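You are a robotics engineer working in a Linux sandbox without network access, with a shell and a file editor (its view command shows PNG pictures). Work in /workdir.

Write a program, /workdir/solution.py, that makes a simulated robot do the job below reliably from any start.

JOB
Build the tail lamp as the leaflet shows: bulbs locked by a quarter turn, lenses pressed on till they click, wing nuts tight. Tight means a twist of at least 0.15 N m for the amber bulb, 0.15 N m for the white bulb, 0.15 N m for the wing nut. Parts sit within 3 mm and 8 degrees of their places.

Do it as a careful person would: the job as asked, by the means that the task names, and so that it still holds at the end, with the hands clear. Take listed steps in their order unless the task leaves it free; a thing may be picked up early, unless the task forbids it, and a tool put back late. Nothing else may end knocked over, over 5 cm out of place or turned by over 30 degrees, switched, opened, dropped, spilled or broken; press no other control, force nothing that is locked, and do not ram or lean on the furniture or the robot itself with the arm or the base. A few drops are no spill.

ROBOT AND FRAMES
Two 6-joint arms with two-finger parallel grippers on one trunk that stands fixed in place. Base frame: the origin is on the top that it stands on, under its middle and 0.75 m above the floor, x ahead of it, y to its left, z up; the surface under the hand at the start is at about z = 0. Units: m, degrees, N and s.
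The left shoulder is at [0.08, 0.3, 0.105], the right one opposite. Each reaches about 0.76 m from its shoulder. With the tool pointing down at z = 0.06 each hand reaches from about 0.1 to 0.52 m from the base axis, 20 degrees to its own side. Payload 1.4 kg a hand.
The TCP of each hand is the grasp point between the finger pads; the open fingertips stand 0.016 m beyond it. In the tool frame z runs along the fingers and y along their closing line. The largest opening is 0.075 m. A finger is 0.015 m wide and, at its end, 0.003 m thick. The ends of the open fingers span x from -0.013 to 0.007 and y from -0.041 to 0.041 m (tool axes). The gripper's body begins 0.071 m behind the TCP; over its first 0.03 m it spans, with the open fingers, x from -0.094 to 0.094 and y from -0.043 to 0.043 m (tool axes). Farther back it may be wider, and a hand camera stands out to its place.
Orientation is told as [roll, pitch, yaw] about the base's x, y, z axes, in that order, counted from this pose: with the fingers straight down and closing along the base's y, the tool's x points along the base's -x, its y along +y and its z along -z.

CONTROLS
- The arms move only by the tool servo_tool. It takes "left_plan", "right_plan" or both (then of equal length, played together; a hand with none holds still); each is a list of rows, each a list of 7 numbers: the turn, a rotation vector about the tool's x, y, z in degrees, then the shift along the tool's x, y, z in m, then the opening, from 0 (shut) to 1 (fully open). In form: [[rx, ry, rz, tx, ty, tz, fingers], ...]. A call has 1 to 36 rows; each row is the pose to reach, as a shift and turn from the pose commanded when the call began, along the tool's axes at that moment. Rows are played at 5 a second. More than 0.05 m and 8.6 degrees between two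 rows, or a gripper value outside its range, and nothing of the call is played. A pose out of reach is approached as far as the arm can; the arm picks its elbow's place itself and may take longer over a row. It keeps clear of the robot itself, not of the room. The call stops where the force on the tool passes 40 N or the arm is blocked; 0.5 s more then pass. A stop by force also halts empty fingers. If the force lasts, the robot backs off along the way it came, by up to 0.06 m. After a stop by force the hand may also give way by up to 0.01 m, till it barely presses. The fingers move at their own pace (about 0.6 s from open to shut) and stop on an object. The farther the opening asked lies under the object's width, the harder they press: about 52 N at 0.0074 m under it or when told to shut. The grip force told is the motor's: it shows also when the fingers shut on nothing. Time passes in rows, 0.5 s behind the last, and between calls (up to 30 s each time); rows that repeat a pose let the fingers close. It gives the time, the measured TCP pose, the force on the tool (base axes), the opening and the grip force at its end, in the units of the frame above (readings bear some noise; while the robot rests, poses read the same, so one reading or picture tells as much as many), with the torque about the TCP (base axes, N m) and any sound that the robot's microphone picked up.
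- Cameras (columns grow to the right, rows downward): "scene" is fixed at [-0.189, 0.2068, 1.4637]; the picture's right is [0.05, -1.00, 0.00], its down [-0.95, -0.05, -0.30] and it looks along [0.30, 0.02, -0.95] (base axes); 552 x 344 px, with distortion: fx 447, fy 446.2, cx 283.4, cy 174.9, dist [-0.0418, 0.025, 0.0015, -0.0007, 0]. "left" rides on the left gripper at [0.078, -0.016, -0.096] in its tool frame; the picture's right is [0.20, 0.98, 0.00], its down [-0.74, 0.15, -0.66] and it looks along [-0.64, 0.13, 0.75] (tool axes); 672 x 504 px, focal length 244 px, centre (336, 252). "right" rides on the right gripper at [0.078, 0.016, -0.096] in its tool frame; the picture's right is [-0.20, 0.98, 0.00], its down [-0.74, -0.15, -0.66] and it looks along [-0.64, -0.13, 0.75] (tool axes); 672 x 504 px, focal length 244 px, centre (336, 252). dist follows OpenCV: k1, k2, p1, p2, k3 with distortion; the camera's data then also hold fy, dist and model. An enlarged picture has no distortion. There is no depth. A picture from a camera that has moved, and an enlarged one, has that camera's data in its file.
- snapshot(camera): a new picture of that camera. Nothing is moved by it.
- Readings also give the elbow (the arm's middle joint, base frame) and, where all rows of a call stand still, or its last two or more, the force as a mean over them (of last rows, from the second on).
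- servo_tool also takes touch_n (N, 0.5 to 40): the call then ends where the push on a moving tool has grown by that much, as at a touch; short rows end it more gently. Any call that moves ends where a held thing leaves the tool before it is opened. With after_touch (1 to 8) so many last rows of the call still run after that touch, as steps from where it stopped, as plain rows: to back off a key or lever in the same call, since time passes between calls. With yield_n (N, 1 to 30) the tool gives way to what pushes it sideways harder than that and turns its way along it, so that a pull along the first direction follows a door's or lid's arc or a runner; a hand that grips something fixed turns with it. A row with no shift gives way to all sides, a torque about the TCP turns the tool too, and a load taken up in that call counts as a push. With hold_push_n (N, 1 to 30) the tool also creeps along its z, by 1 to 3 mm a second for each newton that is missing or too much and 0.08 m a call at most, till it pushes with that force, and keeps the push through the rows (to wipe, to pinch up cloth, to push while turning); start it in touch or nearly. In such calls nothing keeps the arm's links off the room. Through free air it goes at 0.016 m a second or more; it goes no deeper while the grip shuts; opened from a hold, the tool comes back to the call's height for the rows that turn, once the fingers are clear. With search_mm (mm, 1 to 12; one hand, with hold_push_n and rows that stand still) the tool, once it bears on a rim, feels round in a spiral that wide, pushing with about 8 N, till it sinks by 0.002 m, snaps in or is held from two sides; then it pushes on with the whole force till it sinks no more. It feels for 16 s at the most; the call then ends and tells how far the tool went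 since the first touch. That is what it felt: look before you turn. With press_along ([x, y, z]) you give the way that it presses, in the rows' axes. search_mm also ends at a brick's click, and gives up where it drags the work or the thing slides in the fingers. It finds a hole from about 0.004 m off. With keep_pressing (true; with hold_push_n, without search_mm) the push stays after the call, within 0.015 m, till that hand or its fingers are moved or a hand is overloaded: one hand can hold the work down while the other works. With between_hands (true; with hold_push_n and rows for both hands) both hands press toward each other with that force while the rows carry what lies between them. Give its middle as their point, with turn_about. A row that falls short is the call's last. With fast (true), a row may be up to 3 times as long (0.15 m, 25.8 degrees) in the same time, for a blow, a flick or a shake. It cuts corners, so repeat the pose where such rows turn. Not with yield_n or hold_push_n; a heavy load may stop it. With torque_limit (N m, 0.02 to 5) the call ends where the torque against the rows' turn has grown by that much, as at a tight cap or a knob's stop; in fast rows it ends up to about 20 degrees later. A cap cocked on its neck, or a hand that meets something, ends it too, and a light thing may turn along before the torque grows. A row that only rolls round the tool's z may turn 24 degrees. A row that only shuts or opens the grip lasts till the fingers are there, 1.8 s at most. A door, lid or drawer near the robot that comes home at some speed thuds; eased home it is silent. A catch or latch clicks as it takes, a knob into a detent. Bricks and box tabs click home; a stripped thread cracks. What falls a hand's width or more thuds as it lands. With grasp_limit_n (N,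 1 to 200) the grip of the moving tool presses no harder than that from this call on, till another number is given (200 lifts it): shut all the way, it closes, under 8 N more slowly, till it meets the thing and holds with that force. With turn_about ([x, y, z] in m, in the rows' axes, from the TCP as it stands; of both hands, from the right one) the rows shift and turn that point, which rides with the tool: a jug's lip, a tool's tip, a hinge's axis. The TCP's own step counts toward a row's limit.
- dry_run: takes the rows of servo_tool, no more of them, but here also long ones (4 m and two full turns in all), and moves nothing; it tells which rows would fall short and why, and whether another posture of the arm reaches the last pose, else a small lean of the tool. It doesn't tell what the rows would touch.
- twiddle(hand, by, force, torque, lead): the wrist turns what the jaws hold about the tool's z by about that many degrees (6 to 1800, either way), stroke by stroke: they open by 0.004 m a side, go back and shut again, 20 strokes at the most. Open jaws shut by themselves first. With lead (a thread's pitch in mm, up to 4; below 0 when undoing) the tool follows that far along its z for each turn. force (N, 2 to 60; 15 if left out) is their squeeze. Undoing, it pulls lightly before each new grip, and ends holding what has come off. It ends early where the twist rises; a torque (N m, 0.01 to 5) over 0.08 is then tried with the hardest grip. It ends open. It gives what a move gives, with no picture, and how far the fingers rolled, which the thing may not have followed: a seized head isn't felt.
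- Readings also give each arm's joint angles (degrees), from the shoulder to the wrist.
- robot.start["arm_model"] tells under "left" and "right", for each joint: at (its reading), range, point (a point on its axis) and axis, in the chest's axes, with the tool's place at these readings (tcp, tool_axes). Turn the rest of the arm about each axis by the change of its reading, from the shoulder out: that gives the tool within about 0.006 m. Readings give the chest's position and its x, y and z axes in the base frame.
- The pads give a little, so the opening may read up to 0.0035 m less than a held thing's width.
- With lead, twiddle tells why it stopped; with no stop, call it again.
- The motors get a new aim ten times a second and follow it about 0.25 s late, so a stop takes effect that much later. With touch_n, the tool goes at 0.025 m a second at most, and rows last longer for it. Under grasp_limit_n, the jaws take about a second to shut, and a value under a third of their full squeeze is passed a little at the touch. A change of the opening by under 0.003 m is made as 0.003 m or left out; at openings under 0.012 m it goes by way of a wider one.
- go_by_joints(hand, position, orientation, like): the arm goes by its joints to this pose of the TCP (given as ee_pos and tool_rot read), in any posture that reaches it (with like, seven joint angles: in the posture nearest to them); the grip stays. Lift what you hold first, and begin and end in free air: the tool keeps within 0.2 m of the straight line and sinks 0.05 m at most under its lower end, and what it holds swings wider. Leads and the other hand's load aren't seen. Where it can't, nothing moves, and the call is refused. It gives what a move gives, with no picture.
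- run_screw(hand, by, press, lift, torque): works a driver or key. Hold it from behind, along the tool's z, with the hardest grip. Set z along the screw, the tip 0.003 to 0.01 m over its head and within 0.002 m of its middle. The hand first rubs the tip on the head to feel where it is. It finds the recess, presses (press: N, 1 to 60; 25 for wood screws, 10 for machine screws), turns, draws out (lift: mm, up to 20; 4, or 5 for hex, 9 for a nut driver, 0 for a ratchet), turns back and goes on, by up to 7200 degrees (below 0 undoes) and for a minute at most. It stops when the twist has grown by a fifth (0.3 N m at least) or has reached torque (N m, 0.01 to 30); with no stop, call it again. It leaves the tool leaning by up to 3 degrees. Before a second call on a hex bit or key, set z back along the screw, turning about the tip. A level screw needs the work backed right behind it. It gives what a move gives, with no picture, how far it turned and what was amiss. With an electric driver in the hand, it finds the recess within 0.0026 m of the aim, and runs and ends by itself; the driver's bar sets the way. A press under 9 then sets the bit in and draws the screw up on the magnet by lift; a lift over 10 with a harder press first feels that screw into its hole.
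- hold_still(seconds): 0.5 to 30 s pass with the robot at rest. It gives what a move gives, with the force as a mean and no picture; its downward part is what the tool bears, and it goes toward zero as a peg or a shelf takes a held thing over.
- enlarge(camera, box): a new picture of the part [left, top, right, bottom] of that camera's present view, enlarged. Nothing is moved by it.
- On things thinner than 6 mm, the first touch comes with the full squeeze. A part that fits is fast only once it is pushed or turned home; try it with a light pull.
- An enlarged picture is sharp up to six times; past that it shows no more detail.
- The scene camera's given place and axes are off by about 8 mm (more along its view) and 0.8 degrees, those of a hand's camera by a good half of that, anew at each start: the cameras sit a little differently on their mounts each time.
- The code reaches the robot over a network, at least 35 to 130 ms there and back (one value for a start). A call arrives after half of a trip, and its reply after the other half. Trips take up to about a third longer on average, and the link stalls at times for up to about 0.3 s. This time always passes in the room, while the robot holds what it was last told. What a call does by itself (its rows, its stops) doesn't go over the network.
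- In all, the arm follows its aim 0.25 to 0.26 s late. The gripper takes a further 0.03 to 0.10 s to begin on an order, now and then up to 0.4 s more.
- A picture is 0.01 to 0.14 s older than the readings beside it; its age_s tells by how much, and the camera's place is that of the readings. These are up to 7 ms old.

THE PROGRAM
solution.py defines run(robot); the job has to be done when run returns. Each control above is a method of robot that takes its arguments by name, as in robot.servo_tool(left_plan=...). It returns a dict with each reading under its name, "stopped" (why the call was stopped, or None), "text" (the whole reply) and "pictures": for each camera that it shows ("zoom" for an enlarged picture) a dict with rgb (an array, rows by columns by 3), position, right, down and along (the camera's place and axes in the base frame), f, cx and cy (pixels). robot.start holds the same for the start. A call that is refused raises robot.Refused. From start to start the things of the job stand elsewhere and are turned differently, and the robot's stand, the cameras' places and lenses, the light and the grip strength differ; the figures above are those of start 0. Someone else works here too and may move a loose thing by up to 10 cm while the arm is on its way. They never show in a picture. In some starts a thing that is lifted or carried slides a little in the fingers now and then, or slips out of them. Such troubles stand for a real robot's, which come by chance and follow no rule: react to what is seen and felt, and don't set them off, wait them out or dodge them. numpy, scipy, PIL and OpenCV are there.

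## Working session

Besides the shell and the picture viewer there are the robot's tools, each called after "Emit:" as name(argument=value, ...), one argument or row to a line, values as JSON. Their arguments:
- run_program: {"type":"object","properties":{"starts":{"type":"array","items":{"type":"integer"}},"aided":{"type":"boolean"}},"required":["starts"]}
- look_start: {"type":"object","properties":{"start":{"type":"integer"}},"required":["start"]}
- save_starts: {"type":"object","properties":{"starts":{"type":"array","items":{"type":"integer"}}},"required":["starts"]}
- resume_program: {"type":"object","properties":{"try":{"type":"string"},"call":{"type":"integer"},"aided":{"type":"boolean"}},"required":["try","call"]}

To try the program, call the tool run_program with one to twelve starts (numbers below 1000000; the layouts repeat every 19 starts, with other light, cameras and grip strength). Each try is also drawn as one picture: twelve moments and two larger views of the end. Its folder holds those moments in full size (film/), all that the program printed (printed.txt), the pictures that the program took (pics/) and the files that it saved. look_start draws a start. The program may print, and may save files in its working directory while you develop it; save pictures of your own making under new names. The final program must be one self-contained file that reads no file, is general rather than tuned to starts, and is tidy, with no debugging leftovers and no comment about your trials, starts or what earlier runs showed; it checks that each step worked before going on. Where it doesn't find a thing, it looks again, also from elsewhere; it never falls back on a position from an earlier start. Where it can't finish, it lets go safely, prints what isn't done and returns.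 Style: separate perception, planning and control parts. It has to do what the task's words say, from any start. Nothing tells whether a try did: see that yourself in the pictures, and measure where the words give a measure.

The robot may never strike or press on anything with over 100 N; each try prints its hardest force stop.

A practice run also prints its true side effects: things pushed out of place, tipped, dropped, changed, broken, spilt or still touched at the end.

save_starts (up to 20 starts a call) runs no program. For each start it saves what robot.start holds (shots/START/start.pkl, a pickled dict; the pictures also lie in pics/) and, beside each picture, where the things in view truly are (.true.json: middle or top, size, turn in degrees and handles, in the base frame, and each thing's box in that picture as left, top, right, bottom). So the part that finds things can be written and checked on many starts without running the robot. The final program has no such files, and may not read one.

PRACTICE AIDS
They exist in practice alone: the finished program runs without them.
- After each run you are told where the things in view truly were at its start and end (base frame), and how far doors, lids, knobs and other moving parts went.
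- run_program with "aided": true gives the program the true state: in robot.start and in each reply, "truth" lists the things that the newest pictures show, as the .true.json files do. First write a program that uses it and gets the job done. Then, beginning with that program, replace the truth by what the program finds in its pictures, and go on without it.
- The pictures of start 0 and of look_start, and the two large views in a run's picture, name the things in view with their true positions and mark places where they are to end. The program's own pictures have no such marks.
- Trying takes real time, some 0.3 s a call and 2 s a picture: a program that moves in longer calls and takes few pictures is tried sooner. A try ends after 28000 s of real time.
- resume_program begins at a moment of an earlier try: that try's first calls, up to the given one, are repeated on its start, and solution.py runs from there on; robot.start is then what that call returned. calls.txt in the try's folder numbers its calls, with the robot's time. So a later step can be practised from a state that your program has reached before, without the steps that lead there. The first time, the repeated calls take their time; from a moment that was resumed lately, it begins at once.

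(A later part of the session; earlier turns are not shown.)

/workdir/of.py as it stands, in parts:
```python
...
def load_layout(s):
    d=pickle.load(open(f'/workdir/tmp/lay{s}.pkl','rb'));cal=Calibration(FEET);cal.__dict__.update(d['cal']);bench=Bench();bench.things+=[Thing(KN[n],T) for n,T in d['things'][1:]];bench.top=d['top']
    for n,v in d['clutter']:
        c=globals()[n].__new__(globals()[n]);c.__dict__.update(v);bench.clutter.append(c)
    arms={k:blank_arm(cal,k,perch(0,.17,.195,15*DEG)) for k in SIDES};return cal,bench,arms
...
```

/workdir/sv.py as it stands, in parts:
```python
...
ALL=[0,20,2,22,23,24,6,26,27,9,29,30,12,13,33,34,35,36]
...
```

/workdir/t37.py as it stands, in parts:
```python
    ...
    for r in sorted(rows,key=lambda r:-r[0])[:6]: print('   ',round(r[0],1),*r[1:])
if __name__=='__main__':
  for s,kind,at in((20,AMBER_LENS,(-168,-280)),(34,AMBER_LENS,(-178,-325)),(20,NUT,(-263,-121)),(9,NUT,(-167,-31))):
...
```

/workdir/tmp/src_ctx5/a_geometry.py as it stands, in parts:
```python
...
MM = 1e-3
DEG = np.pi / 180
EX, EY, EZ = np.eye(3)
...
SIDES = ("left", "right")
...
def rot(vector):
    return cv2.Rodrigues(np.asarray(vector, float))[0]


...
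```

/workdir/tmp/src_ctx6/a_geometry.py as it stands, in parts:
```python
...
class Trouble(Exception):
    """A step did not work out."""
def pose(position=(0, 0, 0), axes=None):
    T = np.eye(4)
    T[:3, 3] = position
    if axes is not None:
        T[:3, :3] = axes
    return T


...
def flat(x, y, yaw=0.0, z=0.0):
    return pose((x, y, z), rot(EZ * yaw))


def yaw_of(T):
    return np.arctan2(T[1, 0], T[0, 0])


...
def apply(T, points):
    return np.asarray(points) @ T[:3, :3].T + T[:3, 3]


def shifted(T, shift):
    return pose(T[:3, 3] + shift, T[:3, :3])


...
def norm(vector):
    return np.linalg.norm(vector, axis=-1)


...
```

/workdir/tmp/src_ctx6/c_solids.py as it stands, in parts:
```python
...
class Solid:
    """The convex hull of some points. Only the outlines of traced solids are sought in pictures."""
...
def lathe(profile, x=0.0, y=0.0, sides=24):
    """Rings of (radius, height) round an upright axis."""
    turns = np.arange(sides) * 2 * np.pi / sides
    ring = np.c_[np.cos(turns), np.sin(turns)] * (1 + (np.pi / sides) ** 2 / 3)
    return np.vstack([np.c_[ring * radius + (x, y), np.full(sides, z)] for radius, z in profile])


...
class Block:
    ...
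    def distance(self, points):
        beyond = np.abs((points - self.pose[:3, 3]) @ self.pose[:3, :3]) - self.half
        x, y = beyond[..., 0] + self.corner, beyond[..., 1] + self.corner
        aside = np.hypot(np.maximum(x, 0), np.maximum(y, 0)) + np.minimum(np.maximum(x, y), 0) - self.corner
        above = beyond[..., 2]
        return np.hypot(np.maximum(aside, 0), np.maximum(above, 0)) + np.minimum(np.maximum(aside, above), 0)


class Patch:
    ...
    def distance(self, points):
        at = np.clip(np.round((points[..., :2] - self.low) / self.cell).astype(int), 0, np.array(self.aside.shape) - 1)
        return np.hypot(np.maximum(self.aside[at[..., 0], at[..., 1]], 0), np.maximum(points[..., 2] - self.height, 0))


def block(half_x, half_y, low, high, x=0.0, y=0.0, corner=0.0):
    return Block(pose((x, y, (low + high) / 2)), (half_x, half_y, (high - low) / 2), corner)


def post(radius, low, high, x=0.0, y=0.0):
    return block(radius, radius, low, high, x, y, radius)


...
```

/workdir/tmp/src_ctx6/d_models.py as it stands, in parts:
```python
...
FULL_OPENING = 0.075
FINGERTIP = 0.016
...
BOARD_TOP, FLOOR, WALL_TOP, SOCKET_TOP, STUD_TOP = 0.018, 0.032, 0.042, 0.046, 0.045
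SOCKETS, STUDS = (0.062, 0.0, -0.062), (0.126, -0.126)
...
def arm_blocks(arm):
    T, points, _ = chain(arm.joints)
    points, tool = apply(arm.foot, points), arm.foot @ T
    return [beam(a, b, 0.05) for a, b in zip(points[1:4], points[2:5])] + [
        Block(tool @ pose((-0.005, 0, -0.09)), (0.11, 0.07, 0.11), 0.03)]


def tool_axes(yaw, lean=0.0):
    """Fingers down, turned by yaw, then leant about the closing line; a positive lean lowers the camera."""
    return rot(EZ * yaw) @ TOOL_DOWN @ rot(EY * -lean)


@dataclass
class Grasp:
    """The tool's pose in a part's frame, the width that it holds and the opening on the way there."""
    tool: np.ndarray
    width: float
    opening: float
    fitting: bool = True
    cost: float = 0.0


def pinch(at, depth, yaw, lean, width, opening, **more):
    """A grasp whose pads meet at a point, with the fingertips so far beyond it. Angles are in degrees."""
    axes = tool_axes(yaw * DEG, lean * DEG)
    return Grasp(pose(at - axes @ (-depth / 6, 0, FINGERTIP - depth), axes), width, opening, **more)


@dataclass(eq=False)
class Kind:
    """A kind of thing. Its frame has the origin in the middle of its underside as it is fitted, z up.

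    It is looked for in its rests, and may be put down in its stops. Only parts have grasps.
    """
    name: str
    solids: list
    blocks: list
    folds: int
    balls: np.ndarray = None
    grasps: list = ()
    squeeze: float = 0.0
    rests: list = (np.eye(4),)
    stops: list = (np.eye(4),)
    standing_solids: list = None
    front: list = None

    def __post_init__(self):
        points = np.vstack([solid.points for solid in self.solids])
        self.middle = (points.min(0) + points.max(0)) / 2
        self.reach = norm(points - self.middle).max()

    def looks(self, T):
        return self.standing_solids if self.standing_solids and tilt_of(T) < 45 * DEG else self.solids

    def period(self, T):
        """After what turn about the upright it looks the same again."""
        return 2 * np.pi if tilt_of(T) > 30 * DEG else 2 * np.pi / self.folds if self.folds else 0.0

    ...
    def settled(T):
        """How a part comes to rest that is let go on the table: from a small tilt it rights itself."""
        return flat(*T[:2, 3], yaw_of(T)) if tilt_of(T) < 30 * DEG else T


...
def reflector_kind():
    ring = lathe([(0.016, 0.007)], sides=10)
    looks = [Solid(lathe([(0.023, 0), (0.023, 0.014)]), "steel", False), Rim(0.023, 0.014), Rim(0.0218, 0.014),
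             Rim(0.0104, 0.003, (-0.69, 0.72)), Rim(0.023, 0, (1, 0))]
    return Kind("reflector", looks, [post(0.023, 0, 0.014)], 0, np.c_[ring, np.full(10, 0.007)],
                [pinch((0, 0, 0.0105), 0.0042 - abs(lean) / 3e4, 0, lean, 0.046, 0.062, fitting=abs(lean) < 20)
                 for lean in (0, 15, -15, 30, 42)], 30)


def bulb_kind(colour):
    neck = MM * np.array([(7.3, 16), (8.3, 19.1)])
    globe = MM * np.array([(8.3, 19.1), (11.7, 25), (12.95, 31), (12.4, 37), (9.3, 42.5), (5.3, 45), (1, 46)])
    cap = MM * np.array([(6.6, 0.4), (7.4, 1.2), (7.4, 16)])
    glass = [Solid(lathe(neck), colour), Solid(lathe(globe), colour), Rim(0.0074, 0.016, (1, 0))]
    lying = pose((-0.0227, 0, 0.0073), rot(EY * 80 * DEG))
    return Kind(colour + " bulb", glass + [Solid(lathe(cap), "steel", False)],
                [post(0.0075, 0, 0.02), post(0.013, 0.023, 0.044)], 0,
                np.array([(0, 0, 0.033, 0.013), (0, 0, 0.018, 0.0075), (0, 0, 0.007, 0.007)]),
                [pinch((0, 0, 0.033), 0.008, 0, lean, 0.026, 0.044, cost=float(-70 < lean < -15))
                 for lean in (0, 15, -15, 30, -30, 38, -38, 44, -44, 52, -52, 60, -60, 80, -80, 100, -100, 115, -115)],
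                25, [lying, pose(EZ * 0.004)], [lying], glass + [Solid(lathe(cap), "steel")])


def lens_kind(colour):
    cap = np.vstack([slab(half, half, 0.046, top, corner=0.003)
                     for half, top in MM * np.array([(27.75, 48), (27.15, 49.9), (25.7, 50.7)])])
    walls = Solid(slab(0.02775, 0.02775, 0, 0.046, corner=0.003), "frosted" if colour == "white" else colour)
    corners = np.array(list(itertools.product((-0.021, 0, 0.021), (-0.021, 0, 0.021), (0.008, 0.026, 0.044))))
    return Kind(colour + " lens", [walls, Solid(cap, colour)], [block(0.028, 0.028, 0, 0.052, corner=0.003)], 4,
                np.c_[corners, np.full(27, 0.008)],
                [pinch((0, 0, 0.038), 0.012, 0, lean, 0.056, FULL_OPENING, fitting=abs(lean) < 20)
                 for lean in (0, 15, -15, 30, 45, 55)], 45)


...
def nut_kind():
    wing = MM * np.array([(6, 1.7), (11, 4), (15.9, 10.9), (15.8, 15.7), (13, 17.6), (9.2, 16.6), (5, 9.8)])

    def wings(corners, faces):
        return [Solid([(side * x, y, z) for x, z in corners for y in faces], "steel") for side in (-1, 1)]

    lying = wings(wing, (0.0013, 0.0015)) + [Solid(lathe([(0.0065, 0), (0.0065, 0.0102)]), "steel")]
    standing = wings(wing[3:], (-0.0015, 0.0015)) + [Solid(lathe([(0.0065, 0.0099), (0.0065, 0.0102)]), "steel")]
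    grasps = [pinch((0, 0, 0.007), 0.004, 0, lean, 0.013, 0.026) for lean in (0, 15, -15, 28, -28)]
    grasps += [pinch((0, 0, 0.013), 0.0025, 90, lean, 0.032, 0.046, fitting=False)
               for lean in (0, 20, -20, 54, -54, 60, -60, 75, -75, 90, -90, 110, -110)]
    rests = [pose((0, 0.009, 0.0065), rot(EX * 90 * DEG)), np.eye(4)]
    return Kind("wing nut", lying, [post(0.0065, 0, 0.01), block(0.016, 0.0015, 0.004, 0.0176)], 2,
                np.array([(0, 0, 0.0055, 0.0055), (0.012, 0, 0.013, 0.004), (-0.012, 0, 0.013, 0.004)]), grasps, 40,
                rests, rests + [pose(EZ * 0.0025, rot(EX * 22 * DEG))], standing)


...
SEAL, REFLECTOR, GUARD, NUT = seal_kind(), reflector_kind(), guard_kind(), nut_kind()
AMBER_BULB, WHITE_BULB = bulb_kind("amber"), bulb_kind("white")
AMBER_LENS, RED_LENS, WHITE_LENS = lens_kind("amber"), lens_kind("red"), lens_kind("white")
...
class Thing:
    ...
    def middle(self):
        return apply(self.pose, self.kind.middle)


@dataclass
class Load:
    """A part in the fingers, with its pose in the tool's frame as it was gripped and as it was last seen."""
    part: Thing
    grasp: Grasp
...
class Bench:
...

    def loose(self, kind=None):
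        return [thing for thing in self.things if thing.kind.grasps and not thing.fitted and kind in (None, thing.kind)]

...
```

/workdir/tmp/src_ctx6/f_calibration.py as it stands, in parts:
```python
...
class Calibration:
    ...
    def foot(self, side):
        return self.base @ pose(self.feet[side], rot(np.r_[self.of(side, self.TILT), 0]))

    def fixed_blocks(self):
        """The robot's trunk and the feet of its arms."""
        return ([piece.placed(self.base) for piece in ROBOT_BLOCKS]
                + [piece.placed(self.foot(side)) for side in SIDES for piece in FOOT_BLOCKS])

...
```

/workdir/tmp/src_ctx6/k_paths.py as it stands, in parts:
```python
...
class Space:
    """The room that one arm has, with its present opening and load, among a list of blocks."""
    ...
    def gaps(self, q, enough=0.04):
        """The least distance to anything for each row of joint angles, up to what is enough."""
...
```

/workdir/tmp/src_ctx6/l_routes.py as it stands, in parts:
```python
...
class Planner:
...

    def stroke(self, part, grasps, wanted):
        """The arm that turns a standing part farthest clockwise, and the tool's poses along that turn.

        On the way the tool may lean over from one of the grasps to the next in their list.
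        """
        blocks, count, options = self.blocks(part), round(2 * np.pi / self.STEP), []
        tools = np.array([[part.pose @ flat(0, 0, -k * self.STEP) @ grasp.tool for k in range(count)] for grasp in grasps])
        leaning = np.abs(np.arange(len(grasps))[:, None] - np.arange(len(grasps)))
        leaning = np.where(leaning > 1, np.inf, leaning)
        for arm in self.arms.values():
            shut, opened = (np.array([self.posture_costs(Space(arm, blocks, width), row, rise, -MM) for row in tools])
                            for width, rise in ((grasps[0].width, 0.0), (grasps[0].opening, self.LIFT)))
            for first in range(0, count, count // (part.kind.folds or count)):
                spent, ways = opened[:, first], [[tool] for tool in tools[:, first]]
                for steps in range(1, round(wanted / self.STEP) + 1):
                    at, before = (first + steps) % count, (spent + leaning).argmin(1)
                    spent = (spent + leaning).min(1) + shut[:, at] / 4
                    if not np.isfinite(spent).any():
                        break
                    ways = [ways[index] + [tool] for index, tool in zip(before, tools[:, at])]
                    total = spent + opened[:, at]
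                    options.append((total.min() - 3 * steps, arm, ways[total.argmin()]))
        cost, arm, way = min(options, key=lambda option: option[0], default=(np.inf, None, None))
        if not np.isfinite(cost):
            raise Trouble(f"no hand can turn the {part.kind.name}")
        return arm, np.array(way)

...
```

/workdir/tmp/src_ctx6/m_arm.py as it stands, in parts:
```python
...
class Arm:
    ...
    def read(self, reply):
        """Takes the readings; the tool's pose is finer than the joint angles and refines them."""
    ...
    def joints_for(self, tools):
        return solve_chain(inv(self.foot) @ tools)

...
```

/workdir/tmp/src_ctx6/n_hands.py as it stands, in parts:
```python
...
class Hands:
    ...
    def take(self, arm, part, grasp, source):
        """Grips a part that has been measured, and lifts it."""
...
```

```bash
cd /workdir && python3 - <<'E'
p='src/d_models.py';s=open(p).read()
s=s.replace('''def pinch(at, depth, yaw, lean, width, opening, **more):
    """A grasp whose pads meet at a point, with the fingertips so far beyond it. Angles are in degrees."""
    axes = tool_axes(yaw * DEG, lean * DEG)
    return Grasp(pose(at - axes @ (-depth / 6, 0, FINGERTIP - depth), axes), width, opening, **more)
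''','''def pinch(at, depth, yaw, lean, width, opening, bank=0, rest=np.eye(4), **more):
    """A grasp whose pads meet at a point, with the fingertips so far beyond it.

    Angles are in degrees and count from the upright as the part lies in the given rest.
    """
    axes = rest[:3, :3].T @ tool_axes(yaw * DEG, lean * DEG) @ rot(EX * bank * DEG)
    return Grasp(pose(at - axes @ (-depth / 6, 0, FINGERTIP - depth), axes), width, opening, **more)
''')
s=s.replace('''    It is looked for in its rests, and may be put down in its stops. Only parts have grasps.
''','''    It is looked for in its rests, and may be put down in its stops. Only parts have grasps.
    A part that is screwed in also has grasps to turn it with, in the order of their lean.
''')
s=s.replace('''    front: list = None
''','''    front: list = None
    turning_grasps: list = ()
''')
old=s[s.index('    lying = pose((-0.0227'):s.index('def lens_kind')]
new='''    lying, centre = pose((-0.0227, 0, 0.0073), rot(EY * 80 * DEG)), EZ * 0.033
    grasps = [pinch(centre, 0.008, 0, lean, 0.026, 0.042, cost=float(-70 < lean < -15))
              for lean in (0, 15, -15, 30, -30, 38, -38, 44, -44, 52, -52, 60, -60, 80, -80, 100, -100, 115, -115)]
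    cramped = dict(rest=lying, fitting=False, cost=1.5)
    for lean in (0, 20, -20):
        grasps += [pinch(centre, 0.005, yaw, lean, 0.026, 0.035, bank, **cramped)
                   for yaw in (0, 30, 150, 180, 210, 330) for bank in (0, 18, -18)]
        grasps += [pinch(EZ * 0.023, 0.005, yaw, lean, 0.046, 0.056, **cramped) for yaw in (90, 270)]
        grasps += [pinch(EZ * 0.007, 0.005, 180, lean, 0.015, 0.024, **cramped)]
    return Kind(colour + " bulb", glass + [Solid(lathe(cap), "steel", False)],
                [post(0.0075, 0, 0.02), post(0.013, 0.023, 0.044)], 0,
                np.array([(*centre, 0.013), (0, 0, 0.018, 0.0075), (0, 0, 0.007, 0.007)]), grasps, 25,
                [lying, pose(EZ * 0.004)], [lying], glass + [Solid(lathe(cap), "steel")],
                turning_grasps=[pinch(centre, 0.008, 0, lean, 0.026, 0.04) for lean in range(-12, 25, 4)])


'''
s=s.replace(old,new)
s=s.replace("for lean in (0, 15, -15, 30, 45, 55)], 45)","for lean in (0, 15, -15, 30, -30, 45, -45, 55)], 45)")
s=s.replace("for lean in (0, 15, -15, 30, 42)], 30)","for lean in (0, 15, -15, 30, -30, 42)], 30)")
s=s.replace('''                rests, rests + [pose(EZ * 0.0025, rot(EX * 22 * DEG))], standing)
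''','''                rests, rests + [pose(EZ * 0.0025, rot(EX * 22 * DEG))], standing,
                turning_grasps=[pinch(EZ * 0.008, 0.003 - abs(lean) / 5e4, 0, lean, 0.013, 0.02) for lean in range(-8, 37, 4)])
''')
s=s.replace('''@dataclass(eq=False)
class Thing:''','''@dataclass
class Seat:
    """Where a part belongs. The heights are those of its underside on the way in."""
    kind: Kind
    y: float
    approach: float  # clear over what is already there
    mouth: float  # where it can first catch on something
    rest: float  # set in
    home: float  # pressed or screwed down
    heading: float  # how exactly it has to be turned on the way in
    release: float  # the opening that lets go of it there

    def goals(self):
        """The poses in which the part can be let go there; a nut may face any way."""
        yaws = np.arange(0, np.pi - DEG, 15 * DEG) if self.kind is NUT else [0.0]
        return [flat(0, self.y, yaw, self.rest + 2 * MM) for yaw in yaws]


SEATS = [
    Seat(SEAL, 0.0, 0.056, 0.041, 0.0345, FLOOR, 0.4 * DEG, 0.022),
    *(Seat(REFLECTOR, y, 0.062, SOCKET_TOP, FLOOR, FLOOR, 5 * DEG, 0.052) for y in SOCKETS),
    *(Seat(kind, y, 0.062, SOCKET_TOP, 0.0355, 0.0345, 5 * DEG, 0.04)
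      for kind, y in zip((AMBER_BULB, WHITE_BULB, WHITE_BULB), SOCKETS)),
    *(Seat(kind, y, 0.092, 0.046, 0.038, 0.035, 0.7 * DEG, 0.066)
      for kind, y in zip((AMBER_LENS, RED_LENS, WHITE_LENS), SOCKETS)),
    Seat(GUARD, 0.0, 0.08, STUD_TOP, FLOOR, FLOOR, 0.2 * DEG, FULL_OPENING),
    *(Seat(NUT, y, 0.068, STUD_TOP, 0.041, 0.035, 3 * DEG, 0.021) for y in STUDS),
]


@dataclass(eq=False)
class Thing:''')
s=s.replace('''        return apply(self.pose, self.kind.middle)

''','''        return apply(self.pose, self.kind.middle)

    def gap_to(self, blocks, shift=(0, 0, 0)):
        centres = apply(self.pose, self.kind.balls[:, :3]) + shift
        return min((piece.distance(centres) - self.kind.balls[:, 3]).min() for piece in blocks)

''')
s=s.replace('''    def loose(self, kind=None):''','''    def changed(self, without, *added):
        bench = copy.copy(self)
        bench.things = [thing for thing in self.things if thing is not without] + list(added)
        return bench

    def loose(self, kind=None):''')
open(p,'w').write(s)

p='src/l_routes.py';s=open(p).read()
head=s[:s.index('@dataclass\nclass Hop')]
tail=s[s.index('    def stroke(self, part, grasps, wanted):'):]
mid='''@dataclass
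class Hop:
    """One carry: an arm takes a part with a grasp and brings it to a pose, which may be its seat."""
    part: Thing
    arm: object
    grasp: Grasp
    source: np.ndarray
    target: np.ndarray
    final: bool
    cost: float

    @property
    def start(self):
        return self.source @ self.grasp.tool


@dataclass
class Shove:
    """The shut fingers push a part along the table, from where no hand can take it."""
    part: Thing
    arm: object
    start: np.ndarray
    way: np.ndarray
    cost: float


class Planner:
    HOVER, LIFT = 0.035, 0.017
    STEP = 7.5 * DEG
    HOP_COST = 6.0

    def __init__(self, bench, calibration, arms):
        self.bench, self.calibration, self.arms = bench, calibration, arms

    def supposing(self, without, *added):
        return Planner(self.bench.changed(without, *added), self.calibration, self.arms)

    def other(self, arm):
        return self.arms[SIDES[1 - SIDES.index(arm.side)]]

    def blocks(self, *without):
        return self.bench.blocks(*without) + self.calibration.fixed_blocks()

    def space(self, arm, *without, alone=False):
        """The room of an arm as it is now; alone leaves out the other arm."""
        load = arm.load
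        balls = load and np.c_[apply(load.pose, load.part.kind.balls[:, :3]), load.part.kind.balls[:, 3]]
        blocks = self.blocks(load and load.part, *without) + ([] if alone else arm_blocks(self.other(arm)))
        return Space(arm, blocks, max(arm.width, arm.opening), balls)

    @staticmethod
    def posture_costs(space, tools, rise=HOVER, least=0.5 * MM):
        """What speaks against standing at each tool pose and coming down to it; infinite where it cannot be."""
        raised = tools + pose(EZ * rise) - np.eye(4)
        low, high = space.arm.joints_for(tools), space.arm.joints_for(raised)
        room = np.minimum(space.room(low), space.room(high))
        costs = np.full(len(tools), np.inf)
        able = np.flatnonzero((room > 2.5 * DEG) & (tools[:, 2, 2] < -0.5))
        gap = np.full(len(tools), -1.0)
        if len(able):
            gap[able] = space.gaps(low[able], 0.006)
            able = able[gap[able] > least]
        if len(able):
            able = able[space.gaps((low[able] + high[able]) / 2, 0.006) > least]
            costs[able] = (2.5 * (1 + tools[able, 2, 2]) + np.exp(-room[able] / (6 * DEG))
                           + np.exp(-gap[able] / 0.002) + 0.1 * low[able, 5] ** 2)
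        return costs

    def grasp_table(self, part, placings, seat=None):
        """For each placing of a part, each arm and each grasp: the cost, and the twin pose that has it."""
        kind, blocks, arms = part.kind, self.blocks(part), list(self.arms.values())
        twins = [kind.twins(T) for T in placings]
        everyone = np.vstack(twins)
        costs = np.full((len(everyone), len(arms), len(kind.grasps)), np.inf)
        for (side, arm), (index, grasp) in itertools.product(enumerate(arms), enumerate(kind.grasps)):
            if seat is None or grasp.fitting:
                opening, rise = (seat.release, seat.approach - seat.rest) if seat else (grasp.opening, self.HOVER)
                space = Space(arm, blocks, opening)
                costs[:, side, index] = self.posture_costs(space, everyone @ grasp.tool, rise) + grasp.cost / 2
        split = np.split(costs, np.cumsum([len(some) for some in twins])[:-1])
        return np.array([some.min(0) for some in split]), np.array([t[some.argmin(0)] for t, some in zip(twins, split)])

    def can_take(self, part):
        return np.isfinite(self.grasp_table(part, [part.pose])[0]).any()

    def free_spots(self, part, count):
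        """Places on the table, between the arms and well clear of all else."""
        base = self.calibration.base
        spots = apply(base, [(x, y, 0.01) for x in np.arange(0.12, 0.46, 0.02) for y in np.arange(-0.5, 0.51, 0.02)])
        clear = np.min([piece.distance(spots) for piece in self.blocks(part)], 0) - min(part.kind.reach, 0.05)
        ranges = np.array([norm(spots - self.calibration.foot(side)[:3, 3]) for side in SIDES])
        merit = (np.minimum(clear, 0.05) - 0.15 * np.abs(ranges - 0.33).max(0) - 0.05 * norm(spots)
                 - 10 * (clear < 0.018))
        chosen = []
        while len(chosen) < count and merit.max() > -5:
            chosen.append(spots[merit.argmax()])
            merit[norm(spots - chosen[-1]) < 0.065] = -10
        return chosen

    def stops(self, part):
        """Ever longer lists of poses in which the part can be put down on the way."""
        kind, blocks = part.kind, self.blocks(part) + [block(0.065, 0.165, 0, 0.1)]
        for count in (5, 14, 40):
            found = [flat(*spot[:2], yaw) @ rest for spot in self.free_spots(part, count) for rest in kind.stops
                     for yaw in np.arange(0, max(kind.period(rest) - DEG, DEG), 30 * DEG)]
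            found = [T for T in found if Thing(kind, T).gap_to(blocks) > 0.012]
            if found:
                yield found

    def route(self, part, seat=None, failed=()):
        """The first hop of the cheapest way of a part to a seat, or else to any free place; None if there is none."""
        kind, arms = part.kind, list(self.arms.values())

        def cheapest(costs, targets, final):
            placing, side, index = np.unravel_index(costs.argmin(), costs.shape)
            return Hop(part, arms[side], kind.grasps[index], sources[side, index], targets[placing, side, index],
                       final, costs.min())

        (take,), (sources,) = self.grasp_table(part, [part.pose])
        if not np.isfinite(take).any():
            return None
        for hop in failed:
            if isinstance(hop, Hop) and hop.part.kind is kind:
                take[arms.index(hop.arm), [grasp is hop.grasp for grasp in kind.grasps]] += 1.5
        if seat:
            fit, goals = self.grasp_table(part, seat.goals(), seat)
            if np.isfinite(take + fit).any():
                return cheapest(take + fit, goals, True)
        for stops in self.stops(part):
            put, poses = self.grasp_table(part, stops)
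            get = self.grasp_table(part, [kind.settled(T) for T in stops])[0] if len(kind.stops) > 1 else put
            onward = (get + fit.min(0)).min((1, 2)) if seat else np.zeros(len(stops))
            onward = np.minimum(onward, self.HOP_COST + (get + (put + onward[:, None, None]).min(0)).min((1, 2)))
            total = take + put + onward[:, None, None] + self.HOP_COST
            if np.isfinite(total).any():
                return cheapest(total, poses, False)
        return None

    def shove(self, part):
        """The best push that brings a part into the open; None if there is none."""
        kind, blocks, options = part.kind, self.blocks(part), []
        tilts = [np.eye(3)] + [rot(rot(EZ * k * 60 * DEG) @ EX * tilt * DEG) for k in range(6) for tilt in (15, 30)]
        axes = [tilt @ tool_axes(yaw) for tilt in tilts for yaw in np.arange(12) * 30 * DEG]
        spots = apply(part.pose, kind.balls[:, :3]) - part.middle
        for heading in np.arange(24) * 15 * DEG:
            along = rot(EZ * heading) @ EX
            if min(part.gap_to(blocks, along * run) for run in (0.01, 0.03, 0.05, 0.07)) < min(part.gap_to(blocks) - MM, 0.004):
                continue
            tip = part.middle * (1, 1, 0) - along * ((kind.balls[:, 3] - spots @ along).max() + 0.012) + EZ * 0.004
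            starts = np.array([pose(tip - R[:, 2] * FINGERTIP, R) for R in axes])
            moved = Thing(kind, shifted(part.pose, along * 0.05))
            outcome = 4 * (not self.supposing(part, moved).can_take(moved)) - 50 * min(moved.gap_to(blocks), 0.04)
            for arm in self.arms.values():
                costs = self.posture_costs(Space(arm, self.blocks(), 0.0), starts) + outcome
                for run in (0.03, 0.06):
                    costs += self.posture_costs(Space(arm, blocks, 0.0), starts + pose(along * run) - np.eye(4)) / 2
                options.append(Shove(part, arm, starts[costs.argmin()], along * 0.06, costs.min()))
        return min((shove for shove in options if shove.cost < np.inf), key=lambda shove: shove.cost, default=None)

    def next_move(self, seat, failed):
        """What to do next for a seat: bring a part nearer to it, or move what is or will be in the way."""
        loose, parts = self.bench.loose(), self.bench.loose(seat.kind)
        fitted = Thing(seat.kind, flat(0, seat.y, 0, seat.home), True)
        moves = (self.route(other, None, failed) for other in loose if other not in parts and (
            other.gap_to([block(0.032, 0.14, FLOOR, 0.2)]) < 0 or not self.supposing(None, fitted).can_take(other)))
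        move = next(filter(None, moves), None)
        hops = [] if move else [self.route(part, seat, failed) for part in parts]
        move = move or min(filter(None, hops), key=lambda hop: hop.cost, default=None)
        for part in parts:
            near = sorted(loose, key=lambda other: min(norm(other.middle - part.middle), norm(other.middle - fitted.middle)))
            for other in near[1:5]:
                move = move or (self.supposing(other).route(part, seat) and self.route(other, None, failed))
            move = move or self.shove(part)
        if not move:
            raise Trouble(f"no way was found to bring the {seat.kind.name} to its place")
        return move

    def stop_for(self, arm):
        """Where an arm can put down what it holds."""
        load = arm.load
        for stops in self.stops(load.part):
            twins = np.vstack([load.part.kind.twins(T) for T in stops])
            costs = self.posture_costs(Space(arm, self.blocks(load.part), load.grasp.opening), twins @ load.grasp.tool)
            if np.isfinite(costs).any():
                return twins[costs.argmin()]
        raise Trouble(f"there is no room to put down the {load.part.kind.name}")

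    def stance(self, tools, opening, *without):
        """The arm and the one of these tool poses that suit each other best."""
        arms = list(self.arms.values())
        costs = np.array([self.posture_costs(Space(arm, self.blocks(*without), opening), np.array(tools), self.LIFT)
                          for arm in arms])
        if not np.isfinite(costs).any():
            raise Trouble("no hand can get there")
        side, index = np.unravel_index(costs.argmin(), costs.shape)
        return arms[side], tools[index]

'''
tail=tail.replace("def stroke(self, part, grasps, wanted):","def stroke(self, part, wanted):").replace("from one of the grasps to the next in their list","from one turning grasp to the next").replace("blocks, count, options = self.blocks(part), round(2 * np.pi / self.STEP), []","grasps, blocks, count, options = part.kind.turning_grasps, self.blocks(part), round(2 * np.pi / self.STEP), []")
open(p,'w').write(head+mid+tail)
E
cat > t35.py <<'E'
from of import *
def simulate(cal,bench,arms):
    pl=Planner(bench,cal,arms);out=[];bad=[]
    for seat in SEATS:
        o=''
        for k in range(8):
            try: m=pl.next_move(seat,[])
            except Trouble as e:
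                part=bench.loose(seat.kind)[0];bad.append((str(e),np.round(part.middle*1e3).tolist(),round(yaw_of(part.pose)/DEG)));o+='XXX';break
            part=m.part;o+=('' if part.kind is seat.kind else '['+part.kind.name+']')+m.arm.side[0]
            if isinstance(m,Shove): o+='SHOVE ';part.pose=shifted(part.pose,m.way*.8);continue
            o+=f"{[x is m.grasp for x in part.kind.grasps].index(True)} "
            if m.final: break
            part.pose=part.kind.settled(m.target)
        else: bad.append(('loop',seat.kind.name));part=bench.loose(seat.kind)[0]
        part.pose=flat(0,seat.y,0,seat.home);part.fitted=True
        if part.kind.turning_grasps:
            try: a,w=pl.stroke(part,(180 if part.kind is NUT else 120)*DEG);o+=f'<{a.side[0]}{len(w)*7.5-7.5:.0f}>'
            except Trouble as e: o+='<XXX>';bad.append((str(e),))
        out.append(o.strip())
    return out,bad
if __name__=='__main__':
  for s in map(int,sys.argv[1:]) if sys.argv[1:] else ALL:
    t=time.time();out,bad=simulate(*load_layout(s))
    print(s,round(time.time()-t),'|'.join(out));[print('      ',b) for b in bad];sys.stdout.flush()
E
(python3 t35.py 0 20 2 22 23 24 6 26 27 > tmp/o1.txt & python3 t35.py 9 29 30 12 13 33 34 35 36 > tmp/o2.txt; wait) ; cat tmp/o1.txt tmp/o2.txt
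```

```text
0 11 l0|l0|l0|l0|l8 <l120>|l8 <l120>|l8 <l120>|l1|l1|l0|l1|l10 l0 <l82>|l11 l0 <l150>
20 15 l5|l1|r0|l1|l1 <l120>|l9 <r120>|l8 <r120>|rSHOVE r6 l1|r1|r1|r1|l11 l0 <l142>|rSHOVE r13 r11 r0 <r82>
2 16 [guard]r1 l5|l0|l1|l1|l7 <l120>|l11 <r120>|l38 l7 <r120>|r2 l1|r1|r1|r1|r10 l0 <l142>|r10 r0 <r90>
22 13 l4|l0|l0|l1|r11 <l120>|l9 <l120>|l8 <l120>|l1|r0 l1|l1|r1 l1|l9 l0 <l128>|l11 l1 <l172>
23 14 l4|l0|l0|l1|l9 <l120>|l1 <l120>|l8 <l120>|l1|r1|r1|r1 l1|r9 l0 <l128>|r17 r10 r0 <l165>
24 15 l1|l0|l0|l1|l9 <l120>|l9 <l120>|l8 <l120>|l1|r0 l1|r1|r1 l1|l11 l0 <l128>|l15 l11 l1 <l172>
6 23 l0|r0|r1|l1|l15 r7 <l120>|l8 <r120>|l16 r7 <r120>|r1|r7 l1|r1|r1|r11 r0 <l172>|r15 r11 r0 <r135>
26 14 l5|l0|l0|l1|l9 <l120>|l9 <l120>|l8 <l120>|l0|r1|l1|r1 l1|l11 l0 <l128>|r9 l0 <l172>
27 18 l5|l0|r1|l1|l35 l7 <l120>|l12 <r120>|l31 l7 <r120>|r1|r1|r1|r1|l11 l0 <l142>|r15 r11 r0 <r90>
9 21 l0|l0|l0|l1|l81 l7 <l120>|l13 r9 <l120>|l38 l7 <l120>|l0|l1|l0|l1|l10 l0 <l90>|lSHOVE l12 r10 l0 <l158>
29 18 r1|r1|r0|l1 r0|l13 r7 <r120>|r9 <r120>|l13 r7 <r120>|r1|r1|r1|r1|l9 l0 <l150>|r12 l10 r0 <r112>
30 15 l4|l0|l0|l1|l66 l7 <l120>|l11 <l120>|l11 <l120>|r0 l1|r1|r1|r3 l1|l11 l0 <l128>|r9 r0 <l165>
12 17 l4|l0|l0|l1|l0 <l120>|l8 <l120>|l38 l7 <l120>|r0 l1|r1|r1|r1 l1|l9 l0 <l128>|l15 l11 r0 <l172>
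13 15 r1|r0|r0|l1 r0|l8 <r120>|l9 <r120>|r8 <r120>|r1|r1|r0|r1|r10 l0 <l158>|r14 l10 r0 <r112>
33 18 l5|l0|r0|l1|l16 l7 <l120>|l1 <r120>|l8 <r120>|r4 l1|r1|r1|r1|r10 l0 <l142>|l15 l11 r0 <r90>
34 26 l5|l1|l1|l1|l13 r7 <l120>|l13 r7 <l120>|lSHOVE l6 <r120>|[white lens]r0 [white lens]r0 [white lens]r0 [white lens]r0 [white lens]r0 [white lens]r0 [white lens]r0 [white lens]r0|r1|r1|r1 l1|r8 l0 <l128>|r11 r0 <l165>
       ('loop', 'amber lens')
35 19 r1|r0|r0|r1|l34 r7 <r120>|l8 <r120>|l14 r9 <r120>|r1|r1|r0|r1|r15 l10 r1 <l158>|r16 l10 r0 <r112>
36 13 l5|l1|r1|l1|l9 <l120>|l8 <r120>|l13 r7 <r120>|r1|r1|r1|r1|r4 <l142>|r11 r0 <r90>
```

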